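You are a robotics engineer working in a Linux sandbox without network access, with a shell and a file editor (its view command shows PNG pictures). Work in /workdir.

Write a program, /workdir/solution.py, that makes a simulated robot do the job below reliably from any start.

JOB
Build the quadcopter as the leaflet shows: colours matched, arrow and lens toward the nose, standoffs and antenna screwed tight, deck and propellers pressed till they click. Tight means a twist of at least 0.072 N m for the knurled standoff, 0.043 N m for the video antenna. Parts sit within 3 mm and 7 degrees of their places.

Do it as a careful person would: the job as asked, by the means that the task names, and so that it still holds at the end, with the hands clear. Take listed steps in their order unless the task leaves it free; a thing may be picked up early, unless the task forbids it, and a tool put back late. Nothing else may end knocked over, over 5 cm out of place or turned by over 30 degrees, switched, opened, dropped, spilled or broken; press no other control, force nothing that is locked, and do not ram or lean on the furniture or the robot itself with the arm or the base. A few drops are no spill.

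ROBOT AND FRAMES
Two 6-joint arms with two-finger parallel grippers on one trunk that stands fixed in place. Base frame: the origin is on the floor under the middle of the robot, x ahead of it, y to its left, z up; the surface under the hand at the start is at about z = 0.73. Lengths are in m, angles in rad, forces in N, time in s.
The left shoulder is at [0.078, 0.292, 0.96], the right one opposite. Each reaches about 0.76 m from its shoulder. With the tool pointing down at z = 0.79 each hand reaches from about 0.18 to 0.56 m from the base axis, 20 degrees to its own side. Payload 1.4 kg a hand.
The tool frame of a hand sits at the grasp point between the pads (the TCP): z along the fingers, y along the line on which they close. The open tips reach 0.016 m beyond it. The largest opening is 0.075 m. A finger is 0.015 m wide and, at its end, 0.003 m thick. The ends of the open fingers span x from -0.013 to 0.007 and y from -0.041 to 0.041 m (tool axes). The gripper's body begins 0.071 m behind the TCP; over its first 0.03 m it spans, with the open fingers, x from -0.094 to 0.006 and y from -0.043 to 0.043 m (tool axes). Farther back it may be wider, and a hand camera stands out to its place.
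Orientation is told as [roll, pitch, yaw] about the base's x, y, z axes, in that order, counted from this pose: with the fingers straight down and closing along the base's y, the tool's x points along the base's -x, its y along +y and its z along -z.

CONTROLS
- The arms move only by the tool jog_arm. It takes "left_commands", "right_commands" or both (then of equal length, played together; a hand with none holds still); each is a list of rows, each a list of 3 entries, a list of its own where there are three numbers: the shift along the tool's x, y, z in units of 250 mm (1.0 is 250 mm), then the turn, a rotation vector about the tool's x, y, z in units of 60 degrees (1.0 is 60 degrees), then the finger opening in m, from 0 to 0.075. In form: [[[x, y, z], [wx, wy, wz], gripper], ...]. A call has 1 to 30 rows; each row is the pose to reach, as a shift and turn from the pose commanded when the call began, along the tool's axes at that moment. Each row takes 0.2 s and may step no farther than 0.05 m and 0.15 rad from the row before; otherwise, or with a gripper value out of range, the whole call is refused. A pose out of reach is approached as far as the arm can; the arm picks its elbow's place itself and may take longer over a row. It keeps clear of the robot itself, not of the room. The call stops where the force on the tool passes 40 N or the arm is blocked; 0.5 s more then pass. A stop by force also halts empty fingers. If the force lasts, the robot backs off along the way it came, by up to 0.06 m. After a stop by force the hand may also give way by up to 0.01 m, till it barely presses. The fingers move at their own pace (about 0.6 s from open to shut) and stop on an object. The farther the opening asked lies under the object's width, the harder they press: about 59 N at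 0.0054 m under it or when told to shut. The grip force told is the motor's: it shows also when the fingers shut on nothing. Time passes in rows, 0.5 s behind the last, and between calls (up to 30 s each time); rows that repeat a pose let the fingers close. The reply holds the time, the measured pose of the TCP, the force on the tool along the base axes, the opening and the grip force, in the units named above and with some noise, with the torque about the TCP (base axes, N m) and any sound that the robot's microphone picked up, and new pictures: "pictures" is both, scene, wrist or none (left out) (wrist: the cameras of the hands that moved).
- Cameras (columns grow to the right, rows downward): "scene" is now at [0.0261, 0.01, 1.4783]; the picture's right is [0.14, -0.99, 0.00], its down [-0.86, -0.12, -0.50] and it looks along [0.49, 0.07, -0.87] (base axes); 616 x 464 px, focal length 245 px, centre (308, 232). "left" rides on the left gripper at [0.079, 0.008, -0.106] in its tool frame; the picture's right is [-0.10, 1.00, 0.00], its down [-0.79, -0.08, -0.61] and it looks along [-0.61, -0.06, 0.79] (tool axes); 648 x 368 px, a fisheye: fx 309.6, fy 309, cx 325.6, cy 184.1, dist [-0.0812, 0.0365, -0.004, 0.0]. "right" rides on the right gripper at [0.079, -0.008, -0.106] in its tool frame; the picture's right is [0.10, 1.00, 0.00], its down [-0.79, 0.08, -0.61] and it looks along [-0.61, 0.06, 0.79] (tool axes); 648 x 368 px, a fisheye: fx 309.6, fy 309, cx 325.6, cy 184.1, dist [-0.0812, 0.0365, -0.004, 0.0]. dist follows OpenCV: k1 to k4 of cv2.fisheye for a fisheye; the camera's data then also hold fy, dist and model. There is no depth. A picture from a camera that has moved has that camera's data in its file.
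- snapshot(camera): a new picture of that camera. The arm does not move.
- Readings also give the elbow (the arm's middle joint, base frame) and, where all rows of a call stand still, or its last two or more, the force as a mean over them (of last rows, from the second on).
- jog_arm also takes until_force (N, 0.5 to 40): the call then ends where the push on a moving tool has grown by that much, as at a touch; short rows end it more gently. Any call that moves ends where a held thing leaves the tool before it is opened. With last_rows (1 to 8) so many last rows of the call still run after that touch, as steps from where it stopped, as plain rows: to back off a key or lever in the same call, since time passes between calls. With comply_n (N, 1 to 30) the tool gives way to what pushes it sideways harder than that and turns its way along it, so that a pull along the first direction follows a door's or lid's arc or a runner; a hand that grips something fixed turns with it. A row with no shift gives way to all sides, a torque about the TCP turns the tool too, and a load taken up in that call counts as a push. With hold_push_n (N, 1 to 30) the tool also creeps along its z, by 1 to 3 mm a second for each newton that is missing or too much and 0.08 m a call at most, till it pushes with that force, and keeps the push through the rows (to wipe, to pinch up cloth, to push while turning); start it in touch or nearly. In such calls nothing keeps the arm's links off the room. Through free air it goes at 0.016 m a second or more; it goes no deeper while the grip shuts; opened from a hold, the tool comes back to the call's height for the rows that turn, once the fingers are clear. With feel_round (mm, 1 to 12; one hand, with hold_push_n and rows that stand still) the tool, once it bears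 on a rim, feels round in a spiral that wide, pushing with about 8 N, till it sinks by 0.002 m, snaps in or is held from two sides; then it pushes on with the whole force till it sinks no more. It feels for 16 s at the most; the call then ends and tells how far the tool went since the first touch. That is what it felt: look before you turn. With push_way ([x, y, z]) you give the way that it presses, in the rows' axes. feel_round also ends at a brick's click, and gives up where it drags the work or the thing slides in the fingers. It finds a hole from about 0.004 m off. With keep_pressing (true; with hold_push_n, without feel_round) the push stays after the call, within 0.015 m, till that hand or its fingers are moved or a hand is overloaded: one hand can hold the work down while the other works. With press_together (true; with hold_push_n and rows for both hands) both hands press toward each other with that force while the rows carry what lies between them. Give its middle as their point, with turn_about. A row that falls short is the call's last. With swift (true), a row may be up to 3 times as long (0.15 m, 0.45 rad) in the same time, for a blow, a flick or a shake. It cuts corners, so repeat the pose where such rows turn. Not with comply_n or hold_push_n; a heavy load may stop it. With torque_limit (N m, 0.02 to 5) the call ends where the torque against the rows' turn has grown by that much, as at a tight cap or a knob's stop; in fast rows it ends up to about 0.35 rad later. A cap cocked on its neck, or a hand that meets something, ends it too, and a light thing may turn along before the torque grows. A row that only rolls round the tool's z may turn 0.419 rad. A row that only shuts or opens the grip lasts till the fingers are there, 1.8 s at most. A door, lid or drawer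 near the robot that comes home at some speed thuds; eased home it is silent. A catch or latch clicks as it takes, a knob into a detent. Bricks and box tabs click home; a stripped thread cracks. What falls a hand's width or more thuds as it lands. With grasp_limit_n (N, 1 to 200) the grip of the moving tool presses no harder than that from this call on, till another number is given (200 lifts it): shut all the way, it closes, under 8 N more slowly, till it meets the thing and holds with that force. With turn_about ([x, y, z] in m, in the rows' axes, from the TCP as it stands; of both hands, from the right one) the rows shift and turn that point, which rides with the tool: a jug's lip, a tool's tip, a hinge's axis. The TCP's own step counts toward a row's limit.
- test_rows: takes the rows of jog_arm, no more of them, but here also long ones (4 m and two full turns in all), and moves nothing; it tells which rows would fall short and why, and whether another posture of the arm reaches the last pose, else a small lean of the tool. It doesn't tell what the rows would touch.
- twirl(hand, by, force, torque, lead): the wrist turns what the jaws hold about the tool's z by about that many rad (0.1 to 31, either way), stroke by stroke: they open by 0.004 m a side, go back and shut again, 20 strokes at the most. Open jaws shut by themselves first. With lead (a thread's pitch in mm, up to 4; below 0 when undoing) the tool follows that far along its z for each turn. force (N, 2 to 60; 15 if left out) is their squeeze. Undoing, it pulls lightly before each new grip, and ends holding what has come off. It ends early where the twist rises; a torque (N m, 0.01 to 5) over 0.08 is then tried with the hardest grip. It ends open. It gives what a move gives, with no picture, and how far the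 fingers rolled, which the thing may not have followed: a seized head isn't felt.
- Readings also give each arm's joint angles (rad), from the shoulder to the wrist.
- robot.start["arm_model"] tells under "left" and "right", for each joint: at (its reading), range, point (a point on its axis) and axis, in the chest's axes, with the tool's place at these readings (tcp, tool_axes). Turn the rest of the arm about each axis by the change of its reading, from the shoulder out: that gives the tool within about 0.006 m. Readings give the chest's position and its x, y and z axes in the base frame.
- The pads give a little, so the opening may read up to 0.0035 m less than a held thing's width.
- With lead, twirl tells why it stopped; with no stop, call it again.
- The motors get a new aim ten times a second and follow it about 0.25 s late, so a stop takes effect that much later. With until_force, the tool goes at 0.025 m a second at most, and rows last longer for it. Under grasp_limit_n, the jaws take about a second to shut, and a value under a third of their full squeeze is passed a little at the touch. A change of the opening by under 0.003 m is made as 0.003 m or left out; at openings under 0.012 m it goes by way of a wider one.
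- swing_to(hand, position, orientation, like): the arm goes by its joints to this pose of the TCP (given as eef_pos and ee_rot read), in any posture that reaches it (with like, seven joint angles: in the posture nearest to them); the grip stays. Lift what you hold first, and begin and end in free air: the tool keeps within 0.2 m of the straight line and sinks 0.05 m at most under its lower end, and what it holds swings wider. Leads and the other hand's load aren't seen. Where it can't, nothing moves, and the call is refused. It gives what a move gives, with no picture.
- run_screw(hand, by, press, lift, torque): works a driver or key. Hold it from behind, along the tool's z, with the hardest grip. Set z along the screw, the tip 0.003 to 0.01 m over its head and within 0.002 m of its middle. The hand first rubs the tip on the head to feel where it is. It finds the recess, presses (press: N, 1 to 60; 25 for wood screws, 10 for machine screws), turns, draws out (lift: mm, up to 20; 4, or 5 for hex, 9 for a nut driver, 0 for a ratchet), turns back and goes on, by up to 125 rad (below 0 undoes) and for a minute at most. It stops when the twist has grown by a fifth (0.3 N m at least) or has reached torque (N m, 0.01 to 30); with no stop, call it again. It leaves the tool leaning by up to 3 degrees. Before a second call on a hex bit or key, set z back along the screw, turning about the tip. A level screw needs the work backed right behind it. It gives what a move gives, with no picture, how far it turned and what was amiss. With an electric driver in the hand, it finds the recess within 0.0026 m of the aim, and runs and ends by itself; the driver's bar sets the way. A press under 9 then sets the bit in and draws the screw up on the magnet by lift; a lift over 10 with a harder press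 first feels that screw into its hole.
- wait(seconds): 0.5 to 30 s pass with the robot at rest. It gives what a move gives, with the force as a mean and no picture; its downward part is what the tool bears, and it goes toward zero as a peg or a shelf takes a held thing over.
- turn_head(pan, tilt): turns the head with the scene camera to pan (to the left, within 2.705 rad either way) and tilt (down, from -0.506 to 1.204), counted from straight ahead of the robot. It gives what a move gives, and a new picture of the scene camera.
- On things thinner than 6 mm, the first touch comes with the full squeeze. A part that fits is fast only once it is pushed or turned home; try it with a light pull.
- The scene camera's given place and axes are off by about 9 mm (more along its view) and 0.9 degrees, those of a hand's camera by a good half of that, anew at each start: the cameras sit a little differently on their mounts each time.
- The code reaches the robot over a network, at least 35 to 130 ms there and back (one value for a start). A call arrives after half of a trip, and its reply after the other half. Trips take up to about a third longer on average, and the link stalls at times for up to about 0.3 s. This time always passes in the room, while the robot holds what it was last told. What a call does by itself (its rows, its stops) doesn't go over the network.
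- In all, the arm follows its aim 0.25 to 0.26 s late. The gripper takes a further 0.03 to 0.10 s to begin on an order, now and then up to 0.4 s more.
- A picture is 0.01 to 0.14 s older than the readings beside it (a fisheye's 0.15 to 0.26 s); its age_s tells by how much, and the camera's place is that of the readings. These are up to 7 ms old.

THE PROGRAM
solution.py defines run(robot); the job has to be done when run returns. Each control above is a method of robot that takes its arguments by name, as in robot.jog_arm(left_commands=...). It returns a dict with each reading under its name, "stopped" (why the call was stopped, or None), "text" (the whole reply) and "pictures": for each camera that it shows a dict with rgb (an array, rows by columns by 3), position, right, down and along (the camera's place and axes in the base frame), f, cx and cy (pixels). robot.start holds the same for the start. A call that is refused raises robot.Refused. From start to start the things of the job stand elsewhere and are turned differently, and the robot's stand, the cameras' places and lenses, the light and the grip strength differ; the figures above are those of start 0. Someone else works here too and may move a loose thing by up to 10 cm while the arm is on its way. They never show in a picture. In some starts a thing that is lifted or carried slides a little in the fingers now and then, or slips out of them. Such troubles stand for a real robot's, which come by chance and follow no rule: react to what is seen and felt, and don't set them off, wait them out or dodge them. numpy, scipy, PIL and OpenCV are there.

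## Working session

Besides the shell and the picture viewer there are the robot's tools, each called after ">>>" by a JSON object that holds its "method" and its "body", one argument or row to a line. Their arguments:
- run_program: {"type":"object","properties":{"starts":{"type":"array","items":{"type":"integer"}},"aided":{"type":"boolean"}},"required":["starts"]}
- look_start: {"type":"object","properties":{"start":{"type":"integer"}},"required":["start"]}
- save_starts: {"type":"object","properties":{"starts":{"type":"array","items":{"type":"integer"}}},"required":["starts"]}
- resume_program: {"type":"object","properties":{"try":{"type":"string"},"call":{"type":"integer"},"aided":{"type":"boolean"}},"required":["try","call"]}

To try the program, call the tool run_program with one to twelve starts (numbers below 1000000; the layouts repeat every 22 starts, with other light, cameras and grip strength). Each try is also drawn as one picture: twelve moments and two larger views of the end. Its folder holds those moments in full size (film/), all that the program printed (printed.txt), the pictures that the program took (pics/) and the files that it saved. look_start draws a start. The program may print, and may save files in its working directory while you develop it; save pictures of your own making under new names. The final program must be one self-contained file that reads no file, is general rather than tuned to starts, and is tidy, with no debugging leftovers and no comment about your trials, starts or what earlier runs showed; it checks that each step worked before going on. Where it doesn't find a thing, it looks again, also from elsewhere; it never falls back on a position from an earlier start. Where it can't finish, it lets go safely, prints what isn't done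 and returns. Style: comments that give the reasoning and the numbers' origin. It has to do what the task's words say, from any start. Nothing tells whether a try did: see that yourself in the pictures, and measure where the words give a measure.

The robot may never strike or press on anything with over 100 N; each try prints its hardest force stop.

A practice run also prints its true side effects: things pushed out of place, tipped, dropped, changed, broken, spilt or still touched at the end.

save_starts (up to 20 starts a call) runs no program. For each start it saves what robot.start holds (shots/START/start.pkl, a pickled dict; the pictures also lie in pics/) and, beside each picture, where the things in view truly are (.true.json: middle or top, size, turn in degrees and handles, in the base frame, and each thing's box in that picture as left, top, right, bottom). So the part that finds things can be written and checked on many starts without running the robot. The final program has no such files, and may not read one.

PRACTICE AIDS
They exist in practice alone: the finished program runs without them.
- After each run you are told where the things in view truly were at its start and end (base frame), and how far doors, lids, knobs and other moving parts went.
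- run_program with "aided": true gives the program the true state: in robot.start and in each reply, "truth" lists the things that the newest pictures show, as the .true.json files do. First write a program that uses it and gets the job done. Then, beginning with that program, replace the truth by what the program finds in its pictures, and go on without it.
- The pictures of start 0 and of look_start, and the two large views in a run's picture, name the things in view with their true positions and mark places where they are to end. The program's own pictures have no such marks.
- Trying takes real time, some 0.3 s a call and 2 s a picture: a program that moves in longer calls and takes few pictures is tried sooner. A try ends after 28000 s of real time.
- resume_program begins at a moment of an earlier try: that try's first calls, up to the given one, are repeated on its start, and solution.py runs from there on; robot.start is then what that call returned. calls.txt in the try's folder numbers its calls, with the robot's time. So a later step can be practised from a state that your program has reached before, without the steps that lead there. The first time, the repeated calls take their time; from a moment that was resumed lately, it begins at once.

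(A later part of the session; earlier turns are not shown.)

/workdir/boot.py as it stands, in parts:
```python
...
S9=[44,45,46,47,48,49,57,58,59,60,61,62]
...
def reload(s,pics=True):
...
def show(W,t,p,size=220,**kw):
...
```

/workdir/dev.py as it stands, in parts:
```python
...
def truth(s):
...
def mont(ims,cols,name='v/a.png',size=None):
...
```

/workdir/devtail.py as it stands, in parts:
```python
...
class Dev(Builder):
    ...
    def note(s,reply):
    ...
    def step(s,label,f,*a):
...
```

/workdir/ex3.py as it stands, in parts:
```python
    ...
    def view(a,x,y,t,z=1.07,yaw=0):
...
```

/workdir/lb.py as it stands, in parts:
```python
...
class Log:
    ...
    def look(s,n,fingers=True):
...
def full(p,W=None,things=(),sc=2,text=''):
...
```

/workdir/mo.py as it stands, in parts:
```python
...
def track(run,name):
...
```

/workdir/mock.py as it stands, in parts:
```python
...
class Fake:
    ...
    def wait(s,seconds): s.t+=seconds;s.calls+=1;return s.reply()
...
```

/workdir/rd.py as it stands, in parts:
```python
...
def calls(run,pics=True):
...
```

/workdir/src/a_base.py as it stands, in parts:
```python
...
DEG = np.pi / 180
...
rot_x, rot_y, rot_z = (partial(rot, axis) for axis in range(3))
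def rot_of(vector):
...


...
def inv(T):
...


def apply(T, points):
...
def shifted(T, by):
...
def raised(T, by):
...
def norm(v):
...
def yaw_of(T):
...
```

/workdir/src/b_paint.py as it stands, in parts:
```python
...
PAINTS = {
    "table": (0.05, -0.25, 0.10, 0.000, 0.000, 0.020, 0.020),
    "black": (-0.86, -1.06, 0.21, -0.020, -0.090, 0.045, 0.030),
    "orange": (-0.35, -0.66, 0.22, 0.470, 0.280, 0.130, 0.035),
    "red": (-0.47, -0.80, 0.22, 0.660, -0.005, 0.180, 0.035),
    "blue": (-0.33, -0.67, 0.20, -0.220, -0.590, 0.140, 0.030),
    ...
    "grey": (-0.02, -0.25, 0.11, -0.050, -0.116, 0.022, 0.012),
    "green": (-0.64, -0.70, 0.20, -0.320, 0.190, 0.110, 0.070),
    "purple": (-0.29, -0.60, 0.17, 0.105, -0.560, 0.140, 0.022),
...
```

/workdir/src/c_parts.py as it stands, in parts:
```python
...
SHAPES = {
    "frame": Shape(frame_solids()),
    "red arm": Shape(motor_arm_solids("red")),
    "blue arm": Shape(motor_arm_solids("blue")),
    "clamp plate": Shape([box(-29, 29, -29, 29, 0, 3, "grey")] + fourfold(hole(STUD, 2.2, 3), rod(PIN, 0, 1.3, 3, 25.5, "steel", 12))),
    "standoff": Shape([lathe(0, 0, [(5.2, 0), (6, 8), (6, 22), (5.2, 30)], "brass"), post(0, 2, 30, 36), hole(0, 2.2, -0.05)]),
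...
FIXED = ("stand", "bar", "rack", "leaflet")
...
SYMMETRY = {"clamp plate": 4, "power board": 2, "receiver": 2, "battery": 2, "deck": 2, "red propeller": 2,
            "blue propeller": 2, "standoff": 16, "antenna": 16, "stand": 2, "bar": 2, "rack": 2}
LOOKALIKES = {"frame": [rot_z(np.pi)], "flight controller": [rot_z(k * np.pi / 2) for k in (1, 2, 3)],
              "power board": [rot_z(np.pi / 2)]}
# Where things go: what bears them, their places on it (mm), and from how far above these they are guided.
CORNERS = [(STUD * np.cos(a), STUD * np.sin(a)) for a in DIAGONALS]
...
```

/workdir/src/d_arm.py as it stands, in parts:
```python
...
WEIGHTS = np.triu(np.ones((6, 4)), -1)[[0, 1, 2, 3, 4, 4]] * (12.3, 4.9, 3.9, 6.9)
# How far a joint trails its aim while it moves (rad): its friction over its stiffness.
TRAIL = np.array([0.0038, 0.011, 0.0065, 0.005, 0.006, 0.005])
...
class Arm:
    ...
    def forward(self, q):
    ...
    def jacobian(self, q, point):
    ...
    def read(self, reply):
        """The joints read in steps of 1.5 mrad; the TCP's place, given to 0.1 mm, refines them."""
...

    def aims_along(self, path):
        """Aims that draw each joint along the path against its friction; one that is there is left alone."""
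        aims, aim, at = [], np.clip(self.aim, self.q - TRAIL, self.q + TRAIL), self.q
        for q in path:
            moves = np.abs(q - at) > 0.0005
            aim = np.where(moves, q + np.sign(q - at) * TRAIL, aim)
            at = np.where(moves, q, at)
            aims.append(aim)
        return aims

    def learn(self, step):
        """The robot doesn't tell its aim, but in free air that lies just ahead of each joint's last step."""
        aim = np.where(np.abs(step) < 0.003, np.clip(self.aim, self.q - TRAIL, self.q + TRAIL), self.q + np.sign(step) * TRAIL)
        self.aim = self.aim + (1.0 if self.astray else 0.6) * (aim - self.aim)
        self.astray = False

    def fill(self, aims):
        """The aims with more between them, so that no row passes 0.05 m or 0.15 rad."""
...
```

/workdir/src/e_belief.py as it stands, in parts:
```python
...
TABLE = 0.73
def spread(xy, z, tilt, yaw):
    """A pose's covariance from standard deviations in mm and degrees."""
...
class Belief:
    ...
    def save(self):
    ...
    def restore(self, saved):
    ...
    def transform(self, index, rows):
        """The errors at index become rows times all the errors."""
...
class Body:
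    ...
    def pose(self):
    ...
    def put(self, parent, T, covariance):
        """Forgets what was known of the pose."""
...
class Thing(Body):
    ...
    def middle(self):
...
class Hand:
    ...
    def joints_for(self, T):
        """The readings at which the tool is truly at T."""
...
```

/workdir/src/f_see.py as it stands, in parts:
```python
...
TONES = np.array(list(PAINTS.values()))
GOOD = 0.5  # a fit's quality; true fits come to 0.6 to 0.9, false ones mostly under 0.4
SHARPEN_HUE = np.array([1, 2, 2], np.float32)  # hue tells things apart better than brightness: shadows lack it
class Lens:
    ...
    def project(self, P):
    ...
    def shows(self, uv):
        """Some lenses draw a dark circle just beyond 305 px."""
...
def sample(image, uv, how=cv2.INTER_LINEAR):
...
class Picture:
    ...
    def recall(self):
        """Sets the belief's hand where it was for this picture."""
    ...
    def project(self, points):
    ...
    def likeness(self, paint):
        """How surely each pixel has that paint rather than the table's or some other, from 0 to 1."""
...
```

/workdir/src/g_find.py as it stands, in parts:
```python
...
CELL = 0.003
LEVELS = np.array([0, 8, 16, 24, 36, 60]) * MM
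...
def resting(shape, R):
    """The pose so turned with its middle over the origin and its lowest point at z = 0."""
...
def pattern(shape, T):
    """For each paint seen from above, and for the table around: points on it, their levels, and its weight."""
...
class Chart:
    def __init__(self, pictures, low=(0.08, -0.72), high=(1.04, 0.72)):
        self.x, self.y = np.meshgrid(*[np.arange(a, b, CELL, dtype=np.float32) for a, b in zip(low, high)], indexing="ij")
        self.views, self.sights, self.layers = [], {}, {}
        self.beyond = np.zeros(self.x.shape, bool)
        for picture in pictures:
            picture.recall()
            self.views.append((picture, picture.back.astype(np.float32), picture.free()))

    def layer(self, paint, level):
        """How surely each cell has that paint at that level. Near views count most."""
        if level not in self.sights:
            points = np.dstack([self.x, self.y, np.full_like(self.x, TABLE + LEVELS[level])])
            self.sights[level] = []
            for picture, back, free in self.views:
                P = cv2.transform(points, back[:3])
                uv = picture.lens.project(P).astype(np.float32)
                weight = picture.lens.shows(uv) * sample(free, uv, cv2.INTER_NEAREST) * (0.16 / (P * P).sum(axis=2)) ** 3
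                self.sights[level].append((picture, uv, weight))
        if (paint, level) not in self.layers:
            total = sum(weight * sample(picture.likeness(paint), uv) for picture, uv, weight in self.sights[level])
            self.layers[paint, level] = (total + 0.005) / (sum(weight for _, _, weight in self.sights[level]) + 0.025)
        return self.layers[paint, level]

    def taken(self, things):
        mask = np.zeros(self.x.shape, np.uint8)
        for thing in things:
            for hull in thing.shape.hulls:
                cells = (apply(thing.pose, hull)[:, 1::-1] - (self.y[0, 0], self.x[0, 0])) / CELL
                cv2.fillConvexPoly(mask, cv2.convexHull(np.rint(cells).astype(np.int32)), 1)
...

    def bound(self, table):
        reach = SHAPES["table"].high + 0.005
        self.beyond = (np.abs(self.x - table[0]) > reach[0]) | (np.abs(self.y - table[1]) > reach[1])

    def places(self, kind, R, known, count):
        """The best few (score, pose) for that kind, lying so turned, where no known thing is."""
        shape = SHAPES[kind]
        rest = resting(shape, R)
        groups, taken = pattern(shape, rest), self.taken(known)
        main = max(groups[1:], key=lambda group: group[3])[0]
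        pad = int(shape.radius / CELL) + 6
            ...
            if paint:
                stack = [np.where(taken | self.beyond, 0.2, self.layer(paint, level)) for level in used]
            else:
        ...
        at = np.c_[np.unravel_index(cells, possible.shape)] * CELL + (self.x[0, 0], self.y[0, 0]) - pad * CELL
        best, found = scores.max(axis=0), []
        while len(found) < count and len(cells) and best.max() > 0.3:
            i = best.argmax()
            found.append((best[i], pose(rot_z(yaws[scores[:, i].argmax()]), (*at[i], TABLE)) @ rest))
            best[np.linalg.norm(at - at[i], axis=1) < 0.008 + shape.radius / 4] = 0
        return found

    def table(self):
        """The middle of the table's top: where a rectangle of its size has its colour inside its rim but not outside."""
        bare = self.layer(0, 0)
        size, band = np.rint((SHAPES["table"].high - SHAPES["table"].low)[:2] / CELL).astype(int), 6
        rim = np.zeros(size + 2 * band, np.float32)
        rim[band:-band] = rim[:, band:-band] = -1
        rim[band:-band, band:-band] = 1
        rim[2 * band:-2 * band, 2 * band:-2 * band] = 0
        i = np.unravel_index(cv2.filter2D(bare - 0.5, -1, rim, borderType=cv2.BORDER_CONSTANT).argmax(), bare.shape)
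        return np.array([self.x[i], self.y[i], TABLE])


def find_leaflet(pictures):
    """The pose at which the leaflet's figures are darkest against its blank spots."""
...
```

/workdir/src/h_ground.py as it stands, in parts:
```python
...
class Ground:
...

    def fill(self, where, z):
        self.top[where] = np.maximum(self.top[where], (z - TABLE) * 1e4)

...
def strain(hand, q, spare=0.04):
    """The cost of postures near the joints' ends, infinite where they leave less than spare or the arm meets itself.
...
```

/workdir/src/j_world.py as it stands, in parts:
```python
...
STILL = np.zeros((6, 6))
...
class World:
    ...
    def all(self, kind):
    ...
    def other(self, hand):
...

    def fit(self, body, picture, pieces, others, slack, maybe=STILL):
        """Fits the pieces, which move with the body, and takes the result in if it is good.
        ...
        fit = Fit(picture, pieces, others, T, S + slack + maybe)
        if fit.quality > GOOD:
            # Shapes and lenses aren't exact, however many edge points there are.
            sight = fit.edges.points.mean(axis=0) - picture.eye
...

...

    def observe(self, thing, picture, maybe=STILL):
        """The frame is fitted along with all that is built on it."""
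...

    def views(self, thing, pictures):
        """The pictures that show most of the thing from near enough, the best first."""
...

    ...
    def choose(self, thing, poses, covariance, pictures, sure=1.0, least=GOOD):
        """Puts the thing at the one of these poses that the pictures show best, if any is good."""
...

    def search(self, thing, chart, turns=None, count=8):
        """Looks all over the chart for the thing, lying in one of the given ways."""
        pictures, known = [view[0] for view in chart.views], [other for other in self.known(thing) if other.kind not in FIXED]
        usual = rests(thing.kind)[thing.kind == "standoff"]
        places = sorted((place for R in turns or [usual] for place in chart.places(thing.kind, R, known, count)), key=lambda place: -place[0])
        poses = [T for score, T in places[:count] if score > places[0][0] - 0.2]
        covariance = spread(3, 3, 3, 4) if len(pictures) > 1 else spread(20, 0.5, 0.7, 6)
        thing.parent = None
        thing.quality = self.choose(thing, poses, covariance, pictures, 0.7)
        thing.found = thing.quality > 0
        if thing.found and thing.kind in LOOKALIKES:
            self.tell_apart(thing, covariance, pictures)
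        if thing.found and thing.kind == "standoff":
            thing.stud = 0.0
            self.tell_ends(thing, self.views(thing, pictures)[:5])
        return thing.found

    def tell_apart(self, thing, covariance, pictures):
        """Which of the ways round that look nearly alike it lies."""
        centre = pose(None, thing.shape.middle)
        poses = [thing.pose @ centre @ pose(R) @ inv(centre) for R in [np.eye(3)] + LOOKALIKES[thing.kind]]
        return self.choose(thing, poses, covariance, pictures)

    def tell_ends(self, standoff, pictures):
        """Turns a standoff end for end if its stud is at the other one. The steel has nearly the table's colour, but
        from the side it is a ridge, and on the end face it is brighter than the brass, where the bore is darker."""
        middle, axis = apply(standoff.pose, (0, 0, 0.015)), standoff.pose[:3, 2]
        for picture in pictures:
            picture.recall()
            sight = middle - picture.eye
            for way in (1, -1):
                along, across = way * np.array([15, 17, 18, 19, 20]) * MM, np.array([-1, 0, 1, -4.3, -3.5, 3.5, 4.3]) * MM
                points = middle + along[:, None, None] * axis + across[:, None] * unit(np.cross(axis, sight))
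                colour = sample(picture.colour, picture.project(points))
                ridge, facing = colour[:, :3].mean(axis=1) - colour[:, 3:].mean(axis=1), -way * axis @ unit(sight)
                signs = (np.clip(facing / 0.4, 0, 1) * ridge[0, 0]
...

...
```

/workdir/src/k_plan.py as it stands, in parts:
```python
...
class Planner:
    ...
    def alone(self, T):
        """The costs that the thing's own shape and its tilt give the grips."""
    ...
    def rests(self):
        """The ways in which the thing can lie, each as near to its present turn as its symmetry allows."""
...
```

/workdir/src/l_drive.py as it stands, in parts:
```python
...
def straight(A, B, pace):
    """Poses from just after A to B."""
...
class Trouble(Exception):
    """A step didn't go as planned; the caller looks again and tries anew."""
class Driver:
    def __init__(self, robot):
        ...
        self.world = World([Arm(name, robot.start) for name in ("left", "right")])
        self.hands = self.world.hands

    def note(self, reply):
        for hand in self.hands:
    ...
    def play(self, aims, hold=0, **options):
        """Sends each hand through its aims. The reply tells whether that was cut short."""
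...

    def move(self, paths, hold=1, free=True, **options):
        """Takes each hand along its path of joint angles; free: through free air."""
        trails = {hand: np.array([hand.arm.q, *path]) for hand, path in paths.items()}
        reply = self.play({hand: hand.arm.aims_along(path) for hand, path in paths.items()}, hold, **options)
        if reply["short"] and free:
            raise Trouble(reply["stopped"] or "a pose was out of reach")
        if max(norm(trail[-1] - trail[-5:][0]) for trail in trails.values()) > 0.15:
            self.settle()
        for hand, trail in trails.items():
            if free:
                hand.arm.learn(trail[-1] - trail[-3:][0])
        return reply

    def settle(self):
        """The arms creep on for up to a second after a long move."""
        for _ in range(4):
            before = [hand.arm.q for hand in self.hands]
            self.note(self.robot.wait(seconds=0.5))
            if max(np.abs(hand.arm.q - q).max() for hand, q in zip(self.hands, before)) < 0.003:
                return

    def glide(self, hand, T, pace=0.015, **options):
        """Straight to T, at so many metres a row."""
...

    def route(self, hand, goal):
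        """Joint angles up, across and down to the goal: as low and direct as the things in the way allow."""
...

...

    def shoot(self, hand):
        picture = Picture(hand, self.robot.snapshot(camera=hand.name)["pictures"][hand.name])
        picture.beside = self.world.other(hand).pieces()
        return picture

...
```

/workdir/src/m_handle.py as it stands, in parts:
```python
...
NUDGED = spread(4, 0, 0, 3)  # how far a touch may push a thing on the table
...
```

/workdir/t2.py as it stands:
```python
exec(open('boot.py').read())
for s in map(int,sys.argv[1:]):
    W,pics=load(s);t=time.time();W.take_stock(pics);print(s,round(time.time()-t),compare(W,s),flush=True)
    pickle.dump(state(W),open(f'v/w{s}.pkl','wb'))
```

View /workdir/v/a.png

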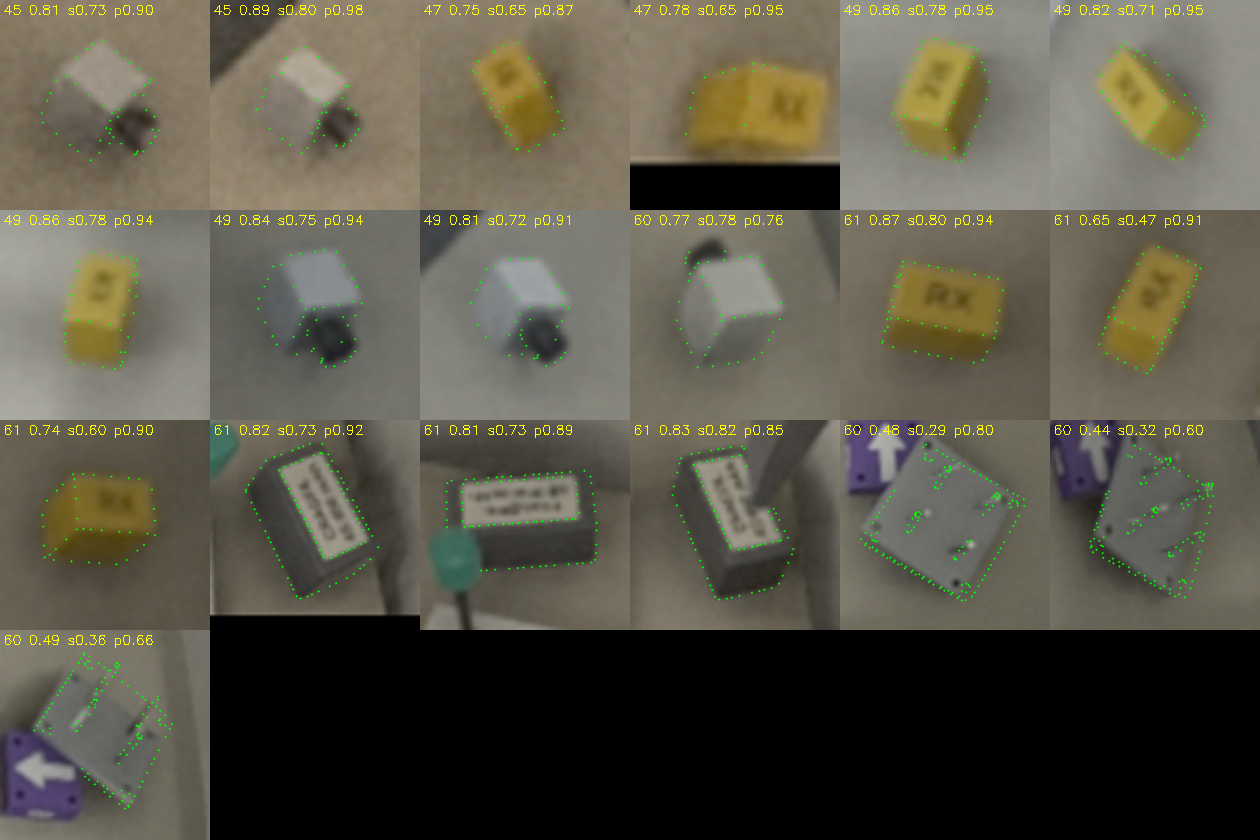

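```bash
cd /workdir && cat > ed.py <<'EOF'
def sub(f,a,b):
    f=f if '.' in f else [x for x in __import__('glob').glob('/workdir/src/%s_*.py'%f)][0]
    s=open(f).read();assert s.count(a)==1,(f,s.count(a),a);open(f,'w').write(s.replace(a,b))
def between(f,a,z,b):
    "replace from a up to (not including) z"
    f=f if '.' in f else [x for x in __import__('glob').glob('/workdir/src/%s_*.py'%f)][0]
    s=open(f).read();assert s.count(a)==1,(f,s.count(a),a);i=s.index(a);j=s.index(z,i+1) if z else len(s);open(f,'w').write(s[:i]+b+s[j:])
EOF
./py - <<'EOF'
from ed import *
between('b','    "chip"','    "pack"','''    "chip": (-0.98, -1.00, 0.20, -0.250, 0.090, 0.120, 0.040),
    "pad": (-0.30, -0.40, 0.18, -0.010, 0.310, 0.070, 0.080),
''')
sub('b','"green": (-0.64, -0.70, 0.20, -0.320, 0.190, 0.110, 0.070)','"green": (-0.62, -0.75, 0.18, -0.360, 0.200, 0.110, 0.050)')
between('c','LOOKALIKES','# Where things go','''# In how many turns each is tried once it is found, as its outline from above hardly tells them apart.
TURNS = {"frame": 2, "flight controller": 4, "power board": 2, "receiver": 6, "nose camera": 12}
''')
between('j','    def search(self','    def tell_ends','''    def search(self, thing, chart, turns=None, count=8):
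        """Looks all over the chart for the thing, lying in one of the given ways."""
        pictures, known = [view[0] for view in chart.views], [other for other in self.known(thing) if other.kind not in FIXED]
        usual = rests(thing.kind)[thing.kind == "standoff"]
        places = sorted((place for R in turns or [usual] for place in chart.places(thing.kind, R, known, count)), key=lambda place: -place[0])
        poses = [T for score, T in places[:count] if score > places[0][0] - 0.2]
        several, before = len(pictures) > 1, self.belief.save()
        covariance = spread(3, 3, 3, max(4, 0.2 / thing.shape.radius)) if several else spread(20, 0.5, 0.7, 6)
        thing.parent = None
        quality = self.choose(thing, poses, covariance, pictures, 0.7, 0.3)
        for variants in (self.turns_of, self.leans_of)[:1 + several]:
            if quality and (variants == self.turns_of or quality < 0.66 and thing.kind not in FIXED):
                poses = [thing.pose] + variants(thing)
                self.belief.restore(before)
                quality = self.choose(thing, poses, covariance, pictures, 1.0, 0.3)
        if quality < GOOD + 0.02:
            self.belief.restore(before)
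        thing.quality, thing.found = quality, quality >= GOOD + 0.02
        if thing.found and thing.kind == "standoff":
            thing.stud = 0.0
            self.tell_ends(thing, self.views(thing, pictures)[:5])
        return thing.found

    def turns_of(self, thing):
        n, centre = TURNS.get(thing.kind, 1), pose(None, thing.middle)
        angles = np.arange(1, n) * 2 * np.pi / n / SYMMETRY.get(thing.kind, 1)
        return [centre @ pose(rot_z(a)) @ inv(centre) @ thing.pose for a in angles]

    def leans_of(self, thing):
        """Poses with one side, or all of it, up on something about 10 mm high."""
        T, lean = thing.pose, 0.008 / thing.shape.radius
        turns = [rot_of(lean * np.array([np.cos(a), np.sin(a), 0])) @ T[:3, :3] for a in np.arange(6) * np.pi / 3]
        return [raised(T, 0.009)] + [shifted(resting(thing.shape, R), (*thing.middle[:2], TABLE)) for R in turns]

''')
EOF
(./py t2.py 44 45 46 47 48 49 > v/o1.txt &  ./py t2.py 57 58 59 60 61 62 > v/o2.txt; wait; cat v/o1.txt v/o2.txt)
```

```text
44 23 powb 0.62
45 17 decd 0.61, powb 0.64, stas 0.62, standoff MISSING, nosc 0.74 OFF 9/15
46 19 reda 0.61, decd 0.64, flight controller MISSING, powb 0.56, stas 0.64, clap 0.63
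47 20 powb 0.58, recr 0.69 OFF 5/16, stas 0.66, stas 0.58, barb 0.63
48 18 stas 0.58, stas 0.52
49 18 recr 0.60 OFF 6/25, nosc 0.78 OFF 4/8
57 22 powb 0.63, stas 0.61
58 16 stas 0.62
59 18 power board MISSING, stas 0.66, stas 0.63, clap 0.65
60 19 decd 0.65, flic 0.62, powb 0.65, clamp plate MISSING, nose camera MISSING
61 19 powb 0.65, recr 0.52 OFF 11/85, battery MISSING, stas 0.65, stas 0.61
62 17 powb 0.62Traceback (most recent call last):
  File "<stdin>", line 2, in <module>
  File "/workdir/ed.py", line 7, in between
    s=open(f).read();assert s.count(a)==1,(f,s.count(a),a);i=s.index(a);j=s.index(z,i+1) if z else len(s);open(f,'w').write(s[:i]+b+s[j:])
                            ^^^^^^^^^^^^^
AssertionError: ('/workdir/src/b_solid.py', 0, '    "chip"')
```

```bash
cd /workdir && git mv 2>/dev/null; mv src/b_paint.py src/aa_paint.py && mv src/a_base.py src/a0_base.py && ls src && ./py - <<'EOF'
from ed import *
between('aa','    "chip"','    "pack"','''    "chip": (-0.98, -1.00, 0.20, -0.250, 0.090, 0.120, 0.040),
    "pad": (-0.30, -0.40, 0.18, -0.010, 0.310, 0.070, 0.080),
''')
sub('aa','"green": (-0.64, -0.70, 0.20, -0.320, 0.190, 0.110, 0.070)','"green": (-0.62, -0.75, 0.18, -0.360, 0.200, 0.110, 0.050)')
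between('c','LOOKALIKES','# Where things go','''# In how many turns each is tried once it is found, as its outline from above hardly tells them apart.
TURNS = {"frame": 2, "flight controller": 4, "power board": 2, "receiver": 6, "nose camera": 12}
''')
between('j','    def search(self','    def tell_ends','''    def search(self, thing, chart, turns=None, count=8):
        """Looks all over the chart for the thing, lying in one of the given ways."""
        pictures, known = [view[0] for view in chart.views], [other for other in self.known(thing) if other.kind not in FIXED]
        usual = rests(thing.kind)[thing.kind == "standoff"]
        places = sorted((place for R in turns or [usual] for place in chart.places(thing.kind, R, known, count)), key=lambda place: -place[0])
        poses = [T for score, T in places[:count] if score > places[0][0] - 0.2]
        several, before = len(pictures) > 1, self.belief.save()
        covariance = spread(3, 3, 3, max(4, 0.2 / thing.shape.radius)) if several else spread(20, 0.5, 0.7, 6)
        thing.parent = None
        quality = self.choose(thing, poses, covariance, pictures, 0.7, 0.3)
        for variants in (self.turns_of, self.leans_of)[:1 + several]:
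            if quality and (variants == self.turns_of or quality < 0.66 and thing.kind not in FIXED):
                poses = [thing.pose] + variants(thing)
                self.belief.restore(before)
                quality = self.choose(thing, poses, covariance, pictures, 1.0, 0.3)
        if quality < GOOD + 0.02:
            self.belief.restore(before)
        thing.quality, thing.found = quality, quality >= GOOD + 0.02
        if thing.found and thing.kind == "standoff":
            thing.stud = 0.0
            self.tell_ends(thing, self.views(thing, pictures)[:5])
        return thing.found

    def turns_of(self, thing):
        n, centre = TURNS.get(thing.kind, 1), pose(None, thing.middle)
        angles = np.arange(1, n) * 2 * np.pi / n / SYMMETRY.get(thing.kind, 1)
        return [centre @ pose(rot_z(a)) @ inv(centre) @ thing.pose for a in angles]

    def leans_of(self, thing):
        """Poses with one side, or all of it, up on something about 10 mm high."""
        T, lean = thing.pose, 0.008 / thing.shape.radius
        turns = [rot_of(lean * np.array([np.cos(a), np.sin(a), 0])) @ T[:3, :3] for a in np.arange(6) * np.pi / 3]
        return [raised(T, 0.009)] + [shifted(resting(thing.shape, R), (*thing.middle[:2], TABLE)) for R in turns]

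''')
EOF
LC_ALL=C ls src; ./py -c "
import glob;print(sorted(glob.glob('src/*.py')))"; echo src/*.py
(./py t2.py 44 45 46 47 48 49 > v/o1.txt &  ./py t2.py 57 58 59 60 61 62 > v/o2.txt; wait; cat v/o1.txt v/o2.txt)
```

```text
a0_base.py
aa_paint.py
b_solid.py
c_parts.py
d_arm.py
e_belief.py
f_see.py
g_find.py
h_ground.py
i_grips.py
j_world.py
k_plan.py
l_drive.py
m_handle.py
n_build.py
a0_base.py
aa_paint.py
b_solid.py
c_parts.py
d_arm.py
e_belief.py
f_see.py
g_find.py
h_ground.py
i_grips.py
j_world.py
k_plan.py
l_drive.py
m_handle.py
n_build.py
['src/a0_base.py', 'src/aa_paint.py', 'src/b_solid.py', 'src/c_parts.py', 'src/d_arm.py', 'src/e_belief.py', 'src/f_see.py', 'src/g_find.py', 'src/h_ground.py', 'src/i_grips.py', 'src/j_world.py', 'src/k_plan.py', 'src/l_drive.py', 'src/m_handle.py', 'src/n_build.py']
src/a0_base.py src/aa_paint.py src/b_solid.py src/c_parts.py src/d_arm.py src/e_belief.py src/f_see.py src/g_find.py src/h_ground.py src/i_grips.py src/j_world.py src/k_plan.py src/l_drive.py src/m_handle.py src/n_build.py
44 25 
45 23 decd 0.60, stas 0.56
46 23 reda 0.61, decd 0.64, flight controller MISSING, powb 0.59
47 17 stas 0.60
48 17 stas 0.53
49 15 
57 25 
58 19 stas 0.64
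59 20 power board MISSING, recr 0.91 OFF 3/8, clap 0.65
60 18 decd 0.66, flic 0.63, clap 0.62, nose camera MISSING
61 20 batb 0.53 OFF 17/84
62 15 
```

```bash
cd /workdir && cat > t4.py <<'EOF'
exec(open('boot.py').read())
ims=[]
for s,k in ((60,'nose camera'),(61,'battery')):
    W,pics=reload(s);t=W.all(k)[0];T=[x for x in truth(s) if x[0]==k][0][1];t.found=False
    ch=Chart(pics);ch.bound(W.table)
    print(apply(T,t.shape.middle),yaw_of(T)/DEG)
    for sc,P in ch.places(k,rests(k)[0],[o for o in W.known(t) if o.kind not in FIXED],8): print('  %.2f'%sc,apply(P,t.shape.middle),'%.0f'%(yaw_of(P)/DEG))
    i,j=np.rint((apply(T,t.shape.middle)[:2]-(ch.x[0,0],ch.y[0,0]))/CELL).astype(int)
    for (pa,lv),L in ch.layers.items():
        im=cv2.cvtColor(cv2.resize((255*L[i-20:i+20,j-20:j+20]).astype(np.uint8),(200,200),interpolation=0),cv2.COLOR_GRAY2BGR);cv2.putText(im,'%s %d'%(list(PAINTS)[pa],lv),(3,14),0,.5,(0,255,255));ims.append(im)
    t.put(None,T,STILL)
    for p in W.views(t,pics)[:3]: ims.append(show(W,t,p,200,half=50))
mont(ims,6)
EOF
./py t4.py
```

```text
[ 0.66 -0.43  0.74] -81.0
  0.80 [0.31 0.53 0.74] 92
  0.79 [0.25 0.53 0.74] -96
  0.78 [0.87 0.44 0.74] -16
  0.77 [0.24 0.53 0.74] 92
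  0.76 [0.21 0.53 0.74] -85
  0.76 [0.33 0.53 0.74] -96
  0.76 [0.27 0.53 0.74] -96
  0.73 [0.29 0.53 0.74] 92
[ 0.51 -0.4   0.74] -73.0
  0.78 [0.88 0.42 0.74] 0
  0.77 [0.88 0.4  0.74] 0
  0.77 [0.88 0.44 0.74] 0
  0.76 [0.88 0.38 0.74] 0
  0.75 [ 0.5  -0.41  0.74] 172
  0.73 [0.32 0.57 0.74] 90
  0.71 [0.88 0.37 0.74] 0
  0.70 [ 0.52 -0.4   0.74] 98
```

View /workdir/v/a.png

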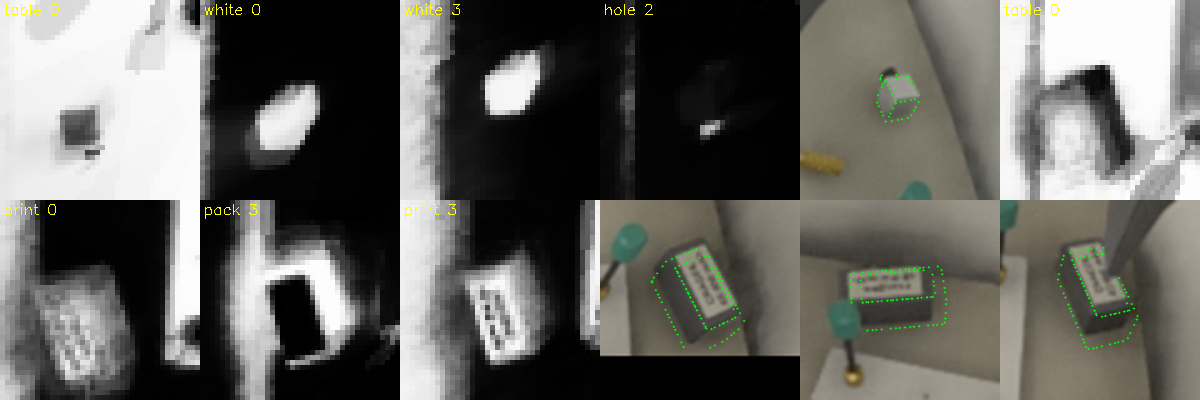

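```bash
cd /workdir && ./py - <<'EOF'
from ed import *
sub('c','"receiver": 6, "nose camera": 12}','"receiver": 6, "nose camera": 12, "battery": 4}')
between('g','    def layer(self','    def taken','''    def blend(self, image_of, level=0, unseen=0.0):
        """A value for each cell at that level, from an image of each picture. Near views count most."""
        if level not in self.sights:
            points = np.dstack([self.x, self.y, np.full_like(self.x, TABLE + LEVELS[level])])
            self.sights[level] = []
            for picture, back, free in self.views:
                P = cv2.transform(points, back[:3])
                uv = picture.lens.project(P).astype(np.float32)
                weight = picture.lens.shows(uv) * sample(free, uv, cv2.INTER_NEAREST) * (0.16 / (P * P).sum(axis=2)) ** 3
                self.sights[level].append((picture, uv, weight))
        total = sum(weight * sample(image_of(picture), uv) for picture, uv, weight in self.sights[level])
        return (total + 0.025 * unseen) / (sum(weight for _, _, weight in self.sights[level]) + 0.025)

    def layer(self, paint, level):
        """How surely each cell has that paint at that level."""
        if (paint, level) not in self.layers:
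            self.layers[paint, level] = self.blend(lambda picture: picture.likeness(paint), level, 0.2)
        return self.layers[paint, level]

''')
sub('g','''        self.beyond = np.zeros(self.x.shape, bool)
''','''        self.inside = np.ones(self.x.shape)
''')
between('g','    def bound(self','    def places','''    def bound(self, table):
        """How far each cell is from the table's rim, or from where no hand reaches."""
        half = SHAPES["table"].high
        self.inside = np.minimum.reduce([self.x - table[0] + half[0], 0.78 - self.x, half[1] - np.abs(self.y - table[1])])

''')
s=open('src/g_find.py').read().replace('taken | self.beyond','taken');open('src/g_find.py','w').write(s)
sub('g','groups, taken = pattern(shape, rest), self.taken(known)','groups, taken = pattern(shape, rest), self.taken(known) | (self.inside < -0.012)')
sub('g','''        best, found = scores.max(axis=0), []
''','''        best, found = scores.max(axis=0) - 4 * np.maximum(0.025 - np.pad(self.inside, pad, "edge").flat[cells], 0), []
''')
sub('g','''            best[np.linalg.norm(at - at[i], axis=1) < 0.008 + shape.radius / 4] = 0
''','''            apart = np.linalg.norm(at - at[i], axis=1)
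            best = np.where(apart < 0.008 + shape.radius / 4, 0, best - 0.04 * (apart < 0.1))
''')
between('g','    def table(self','def find_leaflet','''    def table(self):
        """The middle of the table's top. Its sides are where its colour is inside but not outside; toward the
        robot the floor may be as bright as the table, but it is bluer."""
        across = self.layer(0, 0)[(self.x[:, 0] > 0.32) & (self.x[:, 0] < 0.7)].mean(axis=0)
        side = np.r_[np.full(6, -1.0), np.ones(6), np.zeros(int(SHAPES["table"].high[1] / CELL) - 6)]
        y = self.y[0, np.convolve(across - 0.5, np.r_[side, side[::-1]], "same").argmax()]
        hue = np.median(self.blend(lambda picture: picture.hue[..., 1])[:, np.abs(self.y[0] - y) < 0.38], axis=1)
        near = self.x[(hue < -0.022) & (self.x[:, 0] < 0.34), 0].max(initial=0.14)
        return np.array([near + SHAPES["table"].high[0], y, TABLE])


''')
EOF
sed -i 's/print(s,round(time.time()-t),compare(W,s),flush=True)/print(s,round(time.time()-t),"near %.3f y %.3f leaf %.3f|"%(W.table[0]-.352,W.table[1],W.leaflet.pose[0,3]),compare(W,s),flush=True)/' t2.py
cat > t4.py <<'EOF'
exec(open('boot.py').read())
for s in S9: W,_=reload(s,False);print(s,np.round(W.table,3).tolist(),end=' ')
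EOF
./py t4.py; echo
(./py t2.py 44 45 46 47 48 49 > v/o1.txt &  ./py t2.py 57 58 59 60 61 62 > v/o2.txt; wait; cat v/o1.txt v/o2.txt)
```

```text
44 [0.53, 0.078, 0.73] 45 [0.512, -0.024, 0.73] 46 [0.509, -0.027, 0.73] 47 [0.527, 0.021, 0.73] 48 [0.521, 0.072, 0.73] 49 [0.53, -0.027, 0.73] 57 [0.518, 0.072, 0.73] 58 [0.539, 0.03, 0.73] 59 [0.524, -0.075, 0.73] 60 [0.527, 0.027, 0.73] 61 [0.539, 0.075, 0.73] 62 [0.527, -0.021, 0.73] 
44 18 near 0.236 y 0.078 leaf 0.703| 
45 17 near 0.158 y -0.021 leaf 0.596| decd 0.60, stas 0.56
46 19 near 0.155 y -0.027 leaf 0.547| reda 0.61, decd 0.64, flight controller MISSING, powb 0.59
47 18 near 0.239 y 0.021 leaf 0.720| stas 0.62, stas 0.58
48 17 near 0.287 y 0.069 leaf 0.733| 
49 18 near 0.188 y -0.027 leaf 0.627| 
57 18 near 0.233 y 0.069 leaf 0.684| 
58 15 near 0.248 y 0.030 leaf 0.680| stas 0.64
59 15 near 0.236 y -0.075 leaf 0.703| power board MISSING, recr 0.90 OFF 3/9, clap 0.65
60 17 near 0.185 y 0.030 leaf 0.646| decd 0.66, flic 0.63, clap 0.62
61 20 near 0.191 y 0.078 leaf 0.660| barb 0.62
62 17 near 0.242 y -0.021 leaf 0.675| 
```

```bash
cd /workdir && cat mo.py; cat rd.py; grep -n "STOP\|TROUBLE" runs/010_*/log.txt | cut -c1-220; cat > t4.py <<'EOF'
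exec(open('boot.py').read())
C=calls('010_start62',False)
for i,c in enumerate(C):
    if isinstance(c[2],dict) and c[2].get('stopped'):
        for d in C[i-2:i+2]: print(d[0],{k:(np.round(v[-1][0],3).tolist(),v[-1][2],len(v)) if 'comm' in k else v for k,v in d[1].items()},d[2]['text'][:900] if d is c else '')
EOF
./py t4.py
```

```text
exec(open('boot.py').read())
def track(run,name):
    C=calls(run,False);a=Arm(name,C[0][2]);cmd=a.forward(a.q);out=[];ok=True
    for i,c in enumerate(C[1:],1):
        if not isinstance(c[2],dict) or c[0]=='snapshot': continue
        q0=a.q;a.read(c[2]);rows=c[1].get(name+'_commands') if c[0]=='jog_arm' else None;aims=None
        if rows:
            Ts=np.array([cmd@pose(rot_of(np.array(w)*60*DEG),np.array(p)*.25) for p,w,g in rows]);cmd=Ts[-1];aims=a.inverse(Ts)
        if c[2].get('stopped') : break
        out.append(dict(n=i,call=c[0],aims=aims,aim=a.inverse(cmd),q0=q0,q=a.q,F=a.force,M=a.torque,gap=a.gap,load=a.loads(a.q),t=c[2]['clock']))
    return a,out
if __name__=='__main__':
    a,o=track('010_start44','left')
    np.set_printoptions(precision=1,suppress=True,linewidth=200)
    last=o[0]['aim']
    for e in o:
        if 186<=e['n']<=240: print(e['n'],e['call'][:4],0 if e['aims'] is None else len(e['aims']),'daim',(e['aim']-last)*1e3,'dq',(e['q']-e['q0'])*1e3,'lag',(e['aim']-e['q'])*1e3,e['F'][2])
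        last=e['aim']
import pickle,cv2
def calls(run,pics=True):
    out=[];f=open(f'runs/{run}/calls.pkl','rb')
    while True:
        try: c=pickle.load(f)
        except (EOFError,pickle.UnpicklingError): return out
        if pics and isinstance(c[2],dict):
            for p in c[2]['pictures'].values(): p['rgb']=cv2.imdecode(p['rgb'],1)
        out.append(c)
runs/010_start44/log.txt:266:258 377 TROUBLE the frame isn't where it was
runs/010_start57/log.txt:22:61 107 TROUBLE the fingers missed the power board
runs/010_start58/log.txt:122:172 286 TROUBLE the frame isn't where it was
runs/010_start62/log.txt:22:70 130   STOP stopped in row 2 (left hand): the held thing left the tool; the commanded pose is now the measured one
runs/010_start62/log.txt:23:70 130 TROUBLE stopped in row 2 (left hand): the held thing left the tool; the commanded pose is now the measured one
jog_arm {'left_commands': ([-0.021, 0.011, 0.023], 0.0, 3)} 
jog_arm {'left_commands': ([0.0, 0.0, 0.0], 0.0332, 1)} 
jog_arm {'left_commands': ([-0.109, -0.002, -0.193], 0.0332, 5)} clock: 129.6
left_eef_pos: [0.296, -0.0047, 0.7812]
left_ee_rot: [-0.068, -0.52, -1.454]
left_ft_force: [-0.1, -0.5, -1.2]
left_wrist_torque: [0.02, 0.0, -0.02]
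left_finger_gap: 0.0313
left_finger_force: 0.0
left_joint angles: [0.82, 0.501, 0.0, 2.086, 0.164, 1.215, -0.581]
left_elbow: [0.16, 0.193, 1.192]
right_eef_pos: [0.3384, -0.328, 0.9809]
right_ee_rot: [0.002, -0.098, -0.1]
right_ft_force: [0.2, 0.0, 0.2]
right_wrist_torque: [-0.04, 0.01, 0.01]
right_finger_gap: 0.0202
right_finger_force: 0.0
right_joint angles: [-0.101, 0.106, 0.0, 1.698, 1.241, 1.567, -0.003]
right_elbow: [0.1081, -0.305, 1.222]
left joints allow a turn about the tool's z of: [1.396, -2.793]
chest position: [0.0, 0.0001, 0.9601]
chest axes: [[1.0, 0.0, 0.0], [0.0, 1.0, 0.0], [0.0, 0.0, 1.0]]
head pan, tilt: [0.068, 1.075]
stopped in row 2 (left hand): the held thing left the tool; the commanded pose is now the m
```

```bash
cd /workdir && cat > t4.py <<'EOF'
exec(open('mo.py').read().split('if __name')[0])
np.set_printoptions(precision=2,suppress=True,linewidth=200)
for run,name in (('010_start44','left'),('010_start58','left'),('010_start58','right'),('011_start1','left'),('011_start1','right')):
    a,o=track(run,name);X=[];Y=[];Ld=[]
    for e in o:
        if e['gap']<.074:
            J=a.jacobian(e['q'],a.forward(e['q'])[:3,3]);X.append(e['aim']-e['q']);Y.append(-J.T@np.r_[e['F'],e['M']]);Ld.append(e['load'])
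    X,Y,Ld=map(np.array,(X,Y,Ld))
    if len(X)<10: continue
    print(run,name,len(X))
    for j in range(6):
        A=np.c_[Y[:,j],np.ones(len(X)),Ld[:,j]];c=np.linalg.lstsq(A,X[:,j],rcond=None)[0];r=X[:,j]-A@c
        print('  J%d 1/k %.1f mrad/Nm k=%.0f const %.1f load %.2f  sd lag %.1f sd tau %.2f resid %.1f'%(j+1,c[0]*1e3,1/c[0],c[1]*1e3,c[2]*1e3,X[:,j].std()*1e3,Y[:,j].std(),r.std()*1e3))
EOF
./py t4.py
```

```text
010_start44 left 173
  J1 1/k 4.3 mrad/Nm k=231 const -0.5 load 0.00  sd lag 2.9 sd tau 0.24 resid 2.8
  J2 1/k 13.6 mrad/Nm k=74 const -13.0 load 1.62  sd lag 16.5 sd tau 0.92 resid 10.8
  J3 1/k 10.8 mrad/Nm k=93 const 3.8 load -1.85  sd lag 9.5 sd tau 0.56 resid 7.2
  J4 1/k 9.9 mrad/Nm k=101 const -1.4 load -5.22  sd lag 13.8 sd tau 0.32 resid 13.3
  J5 1/k 10.3 mrad/Nm k=97 const 1.3 load 34.22  sd lag 6.0 sd tau 0.09 resid 5.4
  J6 1/k 25.2 mrad/Nm k=40 const -0.3 load -18.22  sd lag 4.3 sd tau 0.04 resid 4.2
010_start58 left 115
  J1 1/k 4.5 mrad/Nm k=222 const -0.8 load 0.00  sd lag 2.5 sd tau 0.16 resid 2.4
  J2 1/k 8.3 mrad/Nm k=120 const 4.5 load -0.40  sd lag 11.5 sd tau 0.33 resid 11.1
  J3 1/k 12.0 mrad/Nm k=83 const 8.4 load -3.34  sd lag 9.5 sd tau 0.42 resid 7.7
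  J4 1/k -0.8 mrad/Nm k=-1195 const 1.1 load 0.09  sd lag 7.4 sd tau 0.36 resid 7.4
  J5 1/k -4.6 mrad/Nm k=-216 const -2.8 load -51.83  sd lag 5.7 sd tau 0.07 resid 5.2
  J6 1/k 26.8 mrad/Nm k=37 const 0.4 load 563.07  sd lag 5.2 sd tau 0.05 resid 4.7
010_start58 right 97
  J1 1/k -0.5 mrad/Nm k=-1833 const -1.0 load 0.00  sd lag 1.6 sd tau 0.12 resid 1.6
  J2 1/k 10.3 mrad/Nm k=97 const 16.2 load -1.04  sd lag 7.7 sd tau 0.31 resid 6.8
  J3 1/k 6.2 mrad/Nm k=162 const 12.3 load -4.37  sd lag 7.3 sd tau 0.30 resid 6.5
  J4 1/k 2.5 mrad/Nm k=405 const 1.0 load 9.32  sd lag 4.1 sd tau 0.18 resid 4.1
  J5 1/k 3.6 mrad/Nm k=274 const -6.5 load 54.46  sd lag 3.7 sd tau 0.07 resid 2.8
  J6 1/k 63.4 mrad/Nm k=16 const -4.6 load 235.41  sd lag 4.4 sd tau 0.04 resid 3.2
```

```bash
cd /workdir && cp -r src src_bak2 && ./py - <<'EOF'
from ed import *
# ---- arm
between('d','# How far a joint trails','WIDEST','''# How far a joint trails its aim while it moves (rad): its friction over its stiffness (N m/rad).
# A joint sticks and slips, so a step finer than FINEST does more harm than good.
TRAIL = np.array([0.004, 0.012, 0.005, 0.004, 0.004, 0.003])
STIFFNESS = np.array([80, 80, 80, 10, 10, 10])
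FINEST = np.array([0.0012, 0.0008, 0.001, 0.0015, 0.0025, 0.003])
''')
between('d','    def aims_along','    def fill','''    def aims_along(self, path):
        """Aims that draw each joint along the path against its friction; one that is there is left alone."""
        aims, aim, at = [], self.q, self.q
        for q in path:
            moves = np.abs(q - at) > FINEST
            aim = np.where(moves, q + np.sign(q - at) * TRAIL, aim)
            at = np.where(moves, q, at)
            aims.append(aim)
        return aims

    def learn(self, step):
        """The robot doesn't tell its aim, but in free air that lies just ahead of each joint's last step."""
        aim = np.where(np.abs(step) < 0.003, np.clip(self.aim, self.q - TRAIL, self.q + TRAIL), self.q + np.sign(step) * TRAIL)
        self.aim = self.aim + (0.8 if self.astray else 0.3) * (aim - self.aim)
        self.astray = False

''')
# ---- driver
sub('l','''        self.hands = self.world.hands
''','''        self.hands = self.world.hands
        self.restless = False
''')
between('l','    def move(self','    def glide','''    def move(self, paths, hold=1, free=True, **options):
        """Takes each hand along its path of joint angles; free: through free air."""
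        trails = {hand: np.array([hand.arm.q, *path]) for hand, path in paths.items()}
        reply = self.play({hand: hand.arm.aims_along(path) for hand, path in paths.items()}, hold, **options)
        if reply["short"] and free:
            raise Trouble(reply["stopped"] or "a pose was out of reach")
        self.restless = max(norm(trail[-1] - trail[-5:][0]) for trail in trails.values()) > 0.15
        for hand, trail in trails.items():
            if free and (hand.arm.astray or not self.restless):
                self.settle()
                hand.arm.learn(trail[-1] - trail[-3:][0])
        return reply

    def settle(self):
        """The arms creep on for up to a second after a long move."""
        for _ in range(4):
            if self.restless:
                before = [hand.arm.q for hand in self.hands]
                self.note(self.robot.wait(seconds=0.5))
                self.restless = max(np.abs(hand.arm.q - q).max() for hand, q in zip(self.hands, before)) > 0.003

''')
sub('l','''    def shoot(self, hand):
''','''    def shoot(self, hand):
        self.settle()
''')
sub('l','''    def route(self''','''    def rise(self, hand, by):
        """Straight up, or as far as the arm can. A stop on the way, as when a finger brushes past, doesn't end it."""
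        for _ in range(3):
            start = hand.pose
            path = hand.joints_for(straight(start, raised(start, by), 0.012))
            path = path[np.cumprod(np.isfinite(strain(hand, path, -0.08))) > 0]
            if not len(path) or not self.move({hand: path}, 0, False)["short"]:
                return
            by = max(by - hand.pose[2, 3] + start[2, 3], 0.005)

    def route(self''')
# ---- world: the frame's fit leaves out what has play
between('j','    def observe(self','    def views','''    def observe(self, thing, picture, maybe=STILL, least=GOOD):
        """The frame is fitted along with what is built on it, save the arms and propellers, which have play."""
        picture.recall()
        along = [other for other in self.known(thing) if other.built and thing is self.frame and not other.kind.startswith(("red", "blue"))]
        near = [other for other in self.known(thing, *along)
                if norm(other.middle - thing.middle) < other.shape.radius + thing.shape.radius + 0.06]
        others = [piece for body in near + [picture.hand] for piece in body.pieces()] + picture.beside
        pieces = [piece for body in [thing] + along for piece in body.pieces()]
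        return self.fit(thing, picture, pieces, others, spread(0.5, 0.5, 0.3, 0.3), maybe, least)

    def follow(self, thing, picture, maybe):
        """Whether the thing is about where it is believed to be, or has moved a few times as far as maybe.
        Close to the expected place a poorer fit will do."""
        before = self.belief.save()
        quality = self.observe(thing, picture, maybe, FAIR).quality
        if quality < GOOD + 0.05:
            near = self.belief.save()
            self.belief.restore(before)
            if self.observe(thing, picture, 12 * maybe).quality > max(quality + 0.04, GOOD):
                return True
            self.belief.restore(near)
        return quality > FAIR

''')
sub('j','def fit(self, body, picture, pieces, others, slack, maybe=STILL):','def fit(self, body, picture, pieces, others, slack, maybe=STILL, least=GOOD):')
sub('j','        if fit.quality > GOOD:\n            # Shapes','        if fit.quality > least:\n            # Shapes')
sub('f','''GOOD = 0.5  # a fit's quality; true fits come to 0.6 to 0.9, false ones mostly under 0.4''','''GOOD, FAIR = 0.5, 0.42  # a fit's quality; true fits come to 0.6 to 0.9, false ones mostly under 0.4''')
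EOF
cat > t4.py <<'EOF'
exec(open('lb.py').read())
ims=[]
for run,n in (('010_58',171),('010_58',157),('010_44',257),('010_44',255)):
    L=Log(run);W,h,p=L.look(n)
    if h.held: print(W.observe(h.held,p).quality)
    f=W.observe(W.frame,p,NUDGED,.3);print(run,n,f.quality,f.support,f.paints,f.count)
    ims.append(full(p,W,[W.frame]+[t for t in W.things if t.built or t is h.held],1))
mont(ims,2)
EOF
./py t4.py
```

```text
0.7145803784666195
010_58 171 0.6200975067876343 0.5075363604908295 0.757622404732494 387
010_58 157 0.7101946529307812 0.6199743124514252 0.8135441016211303 519
0.6884133776417806
010_44 257 0.6013303504246067 0.4951943860945184 0.730214639938914 645
0.6883149434948036
010_44 255 0.620274497272373 0.5037801304094365 0.7637070792248308 612
```

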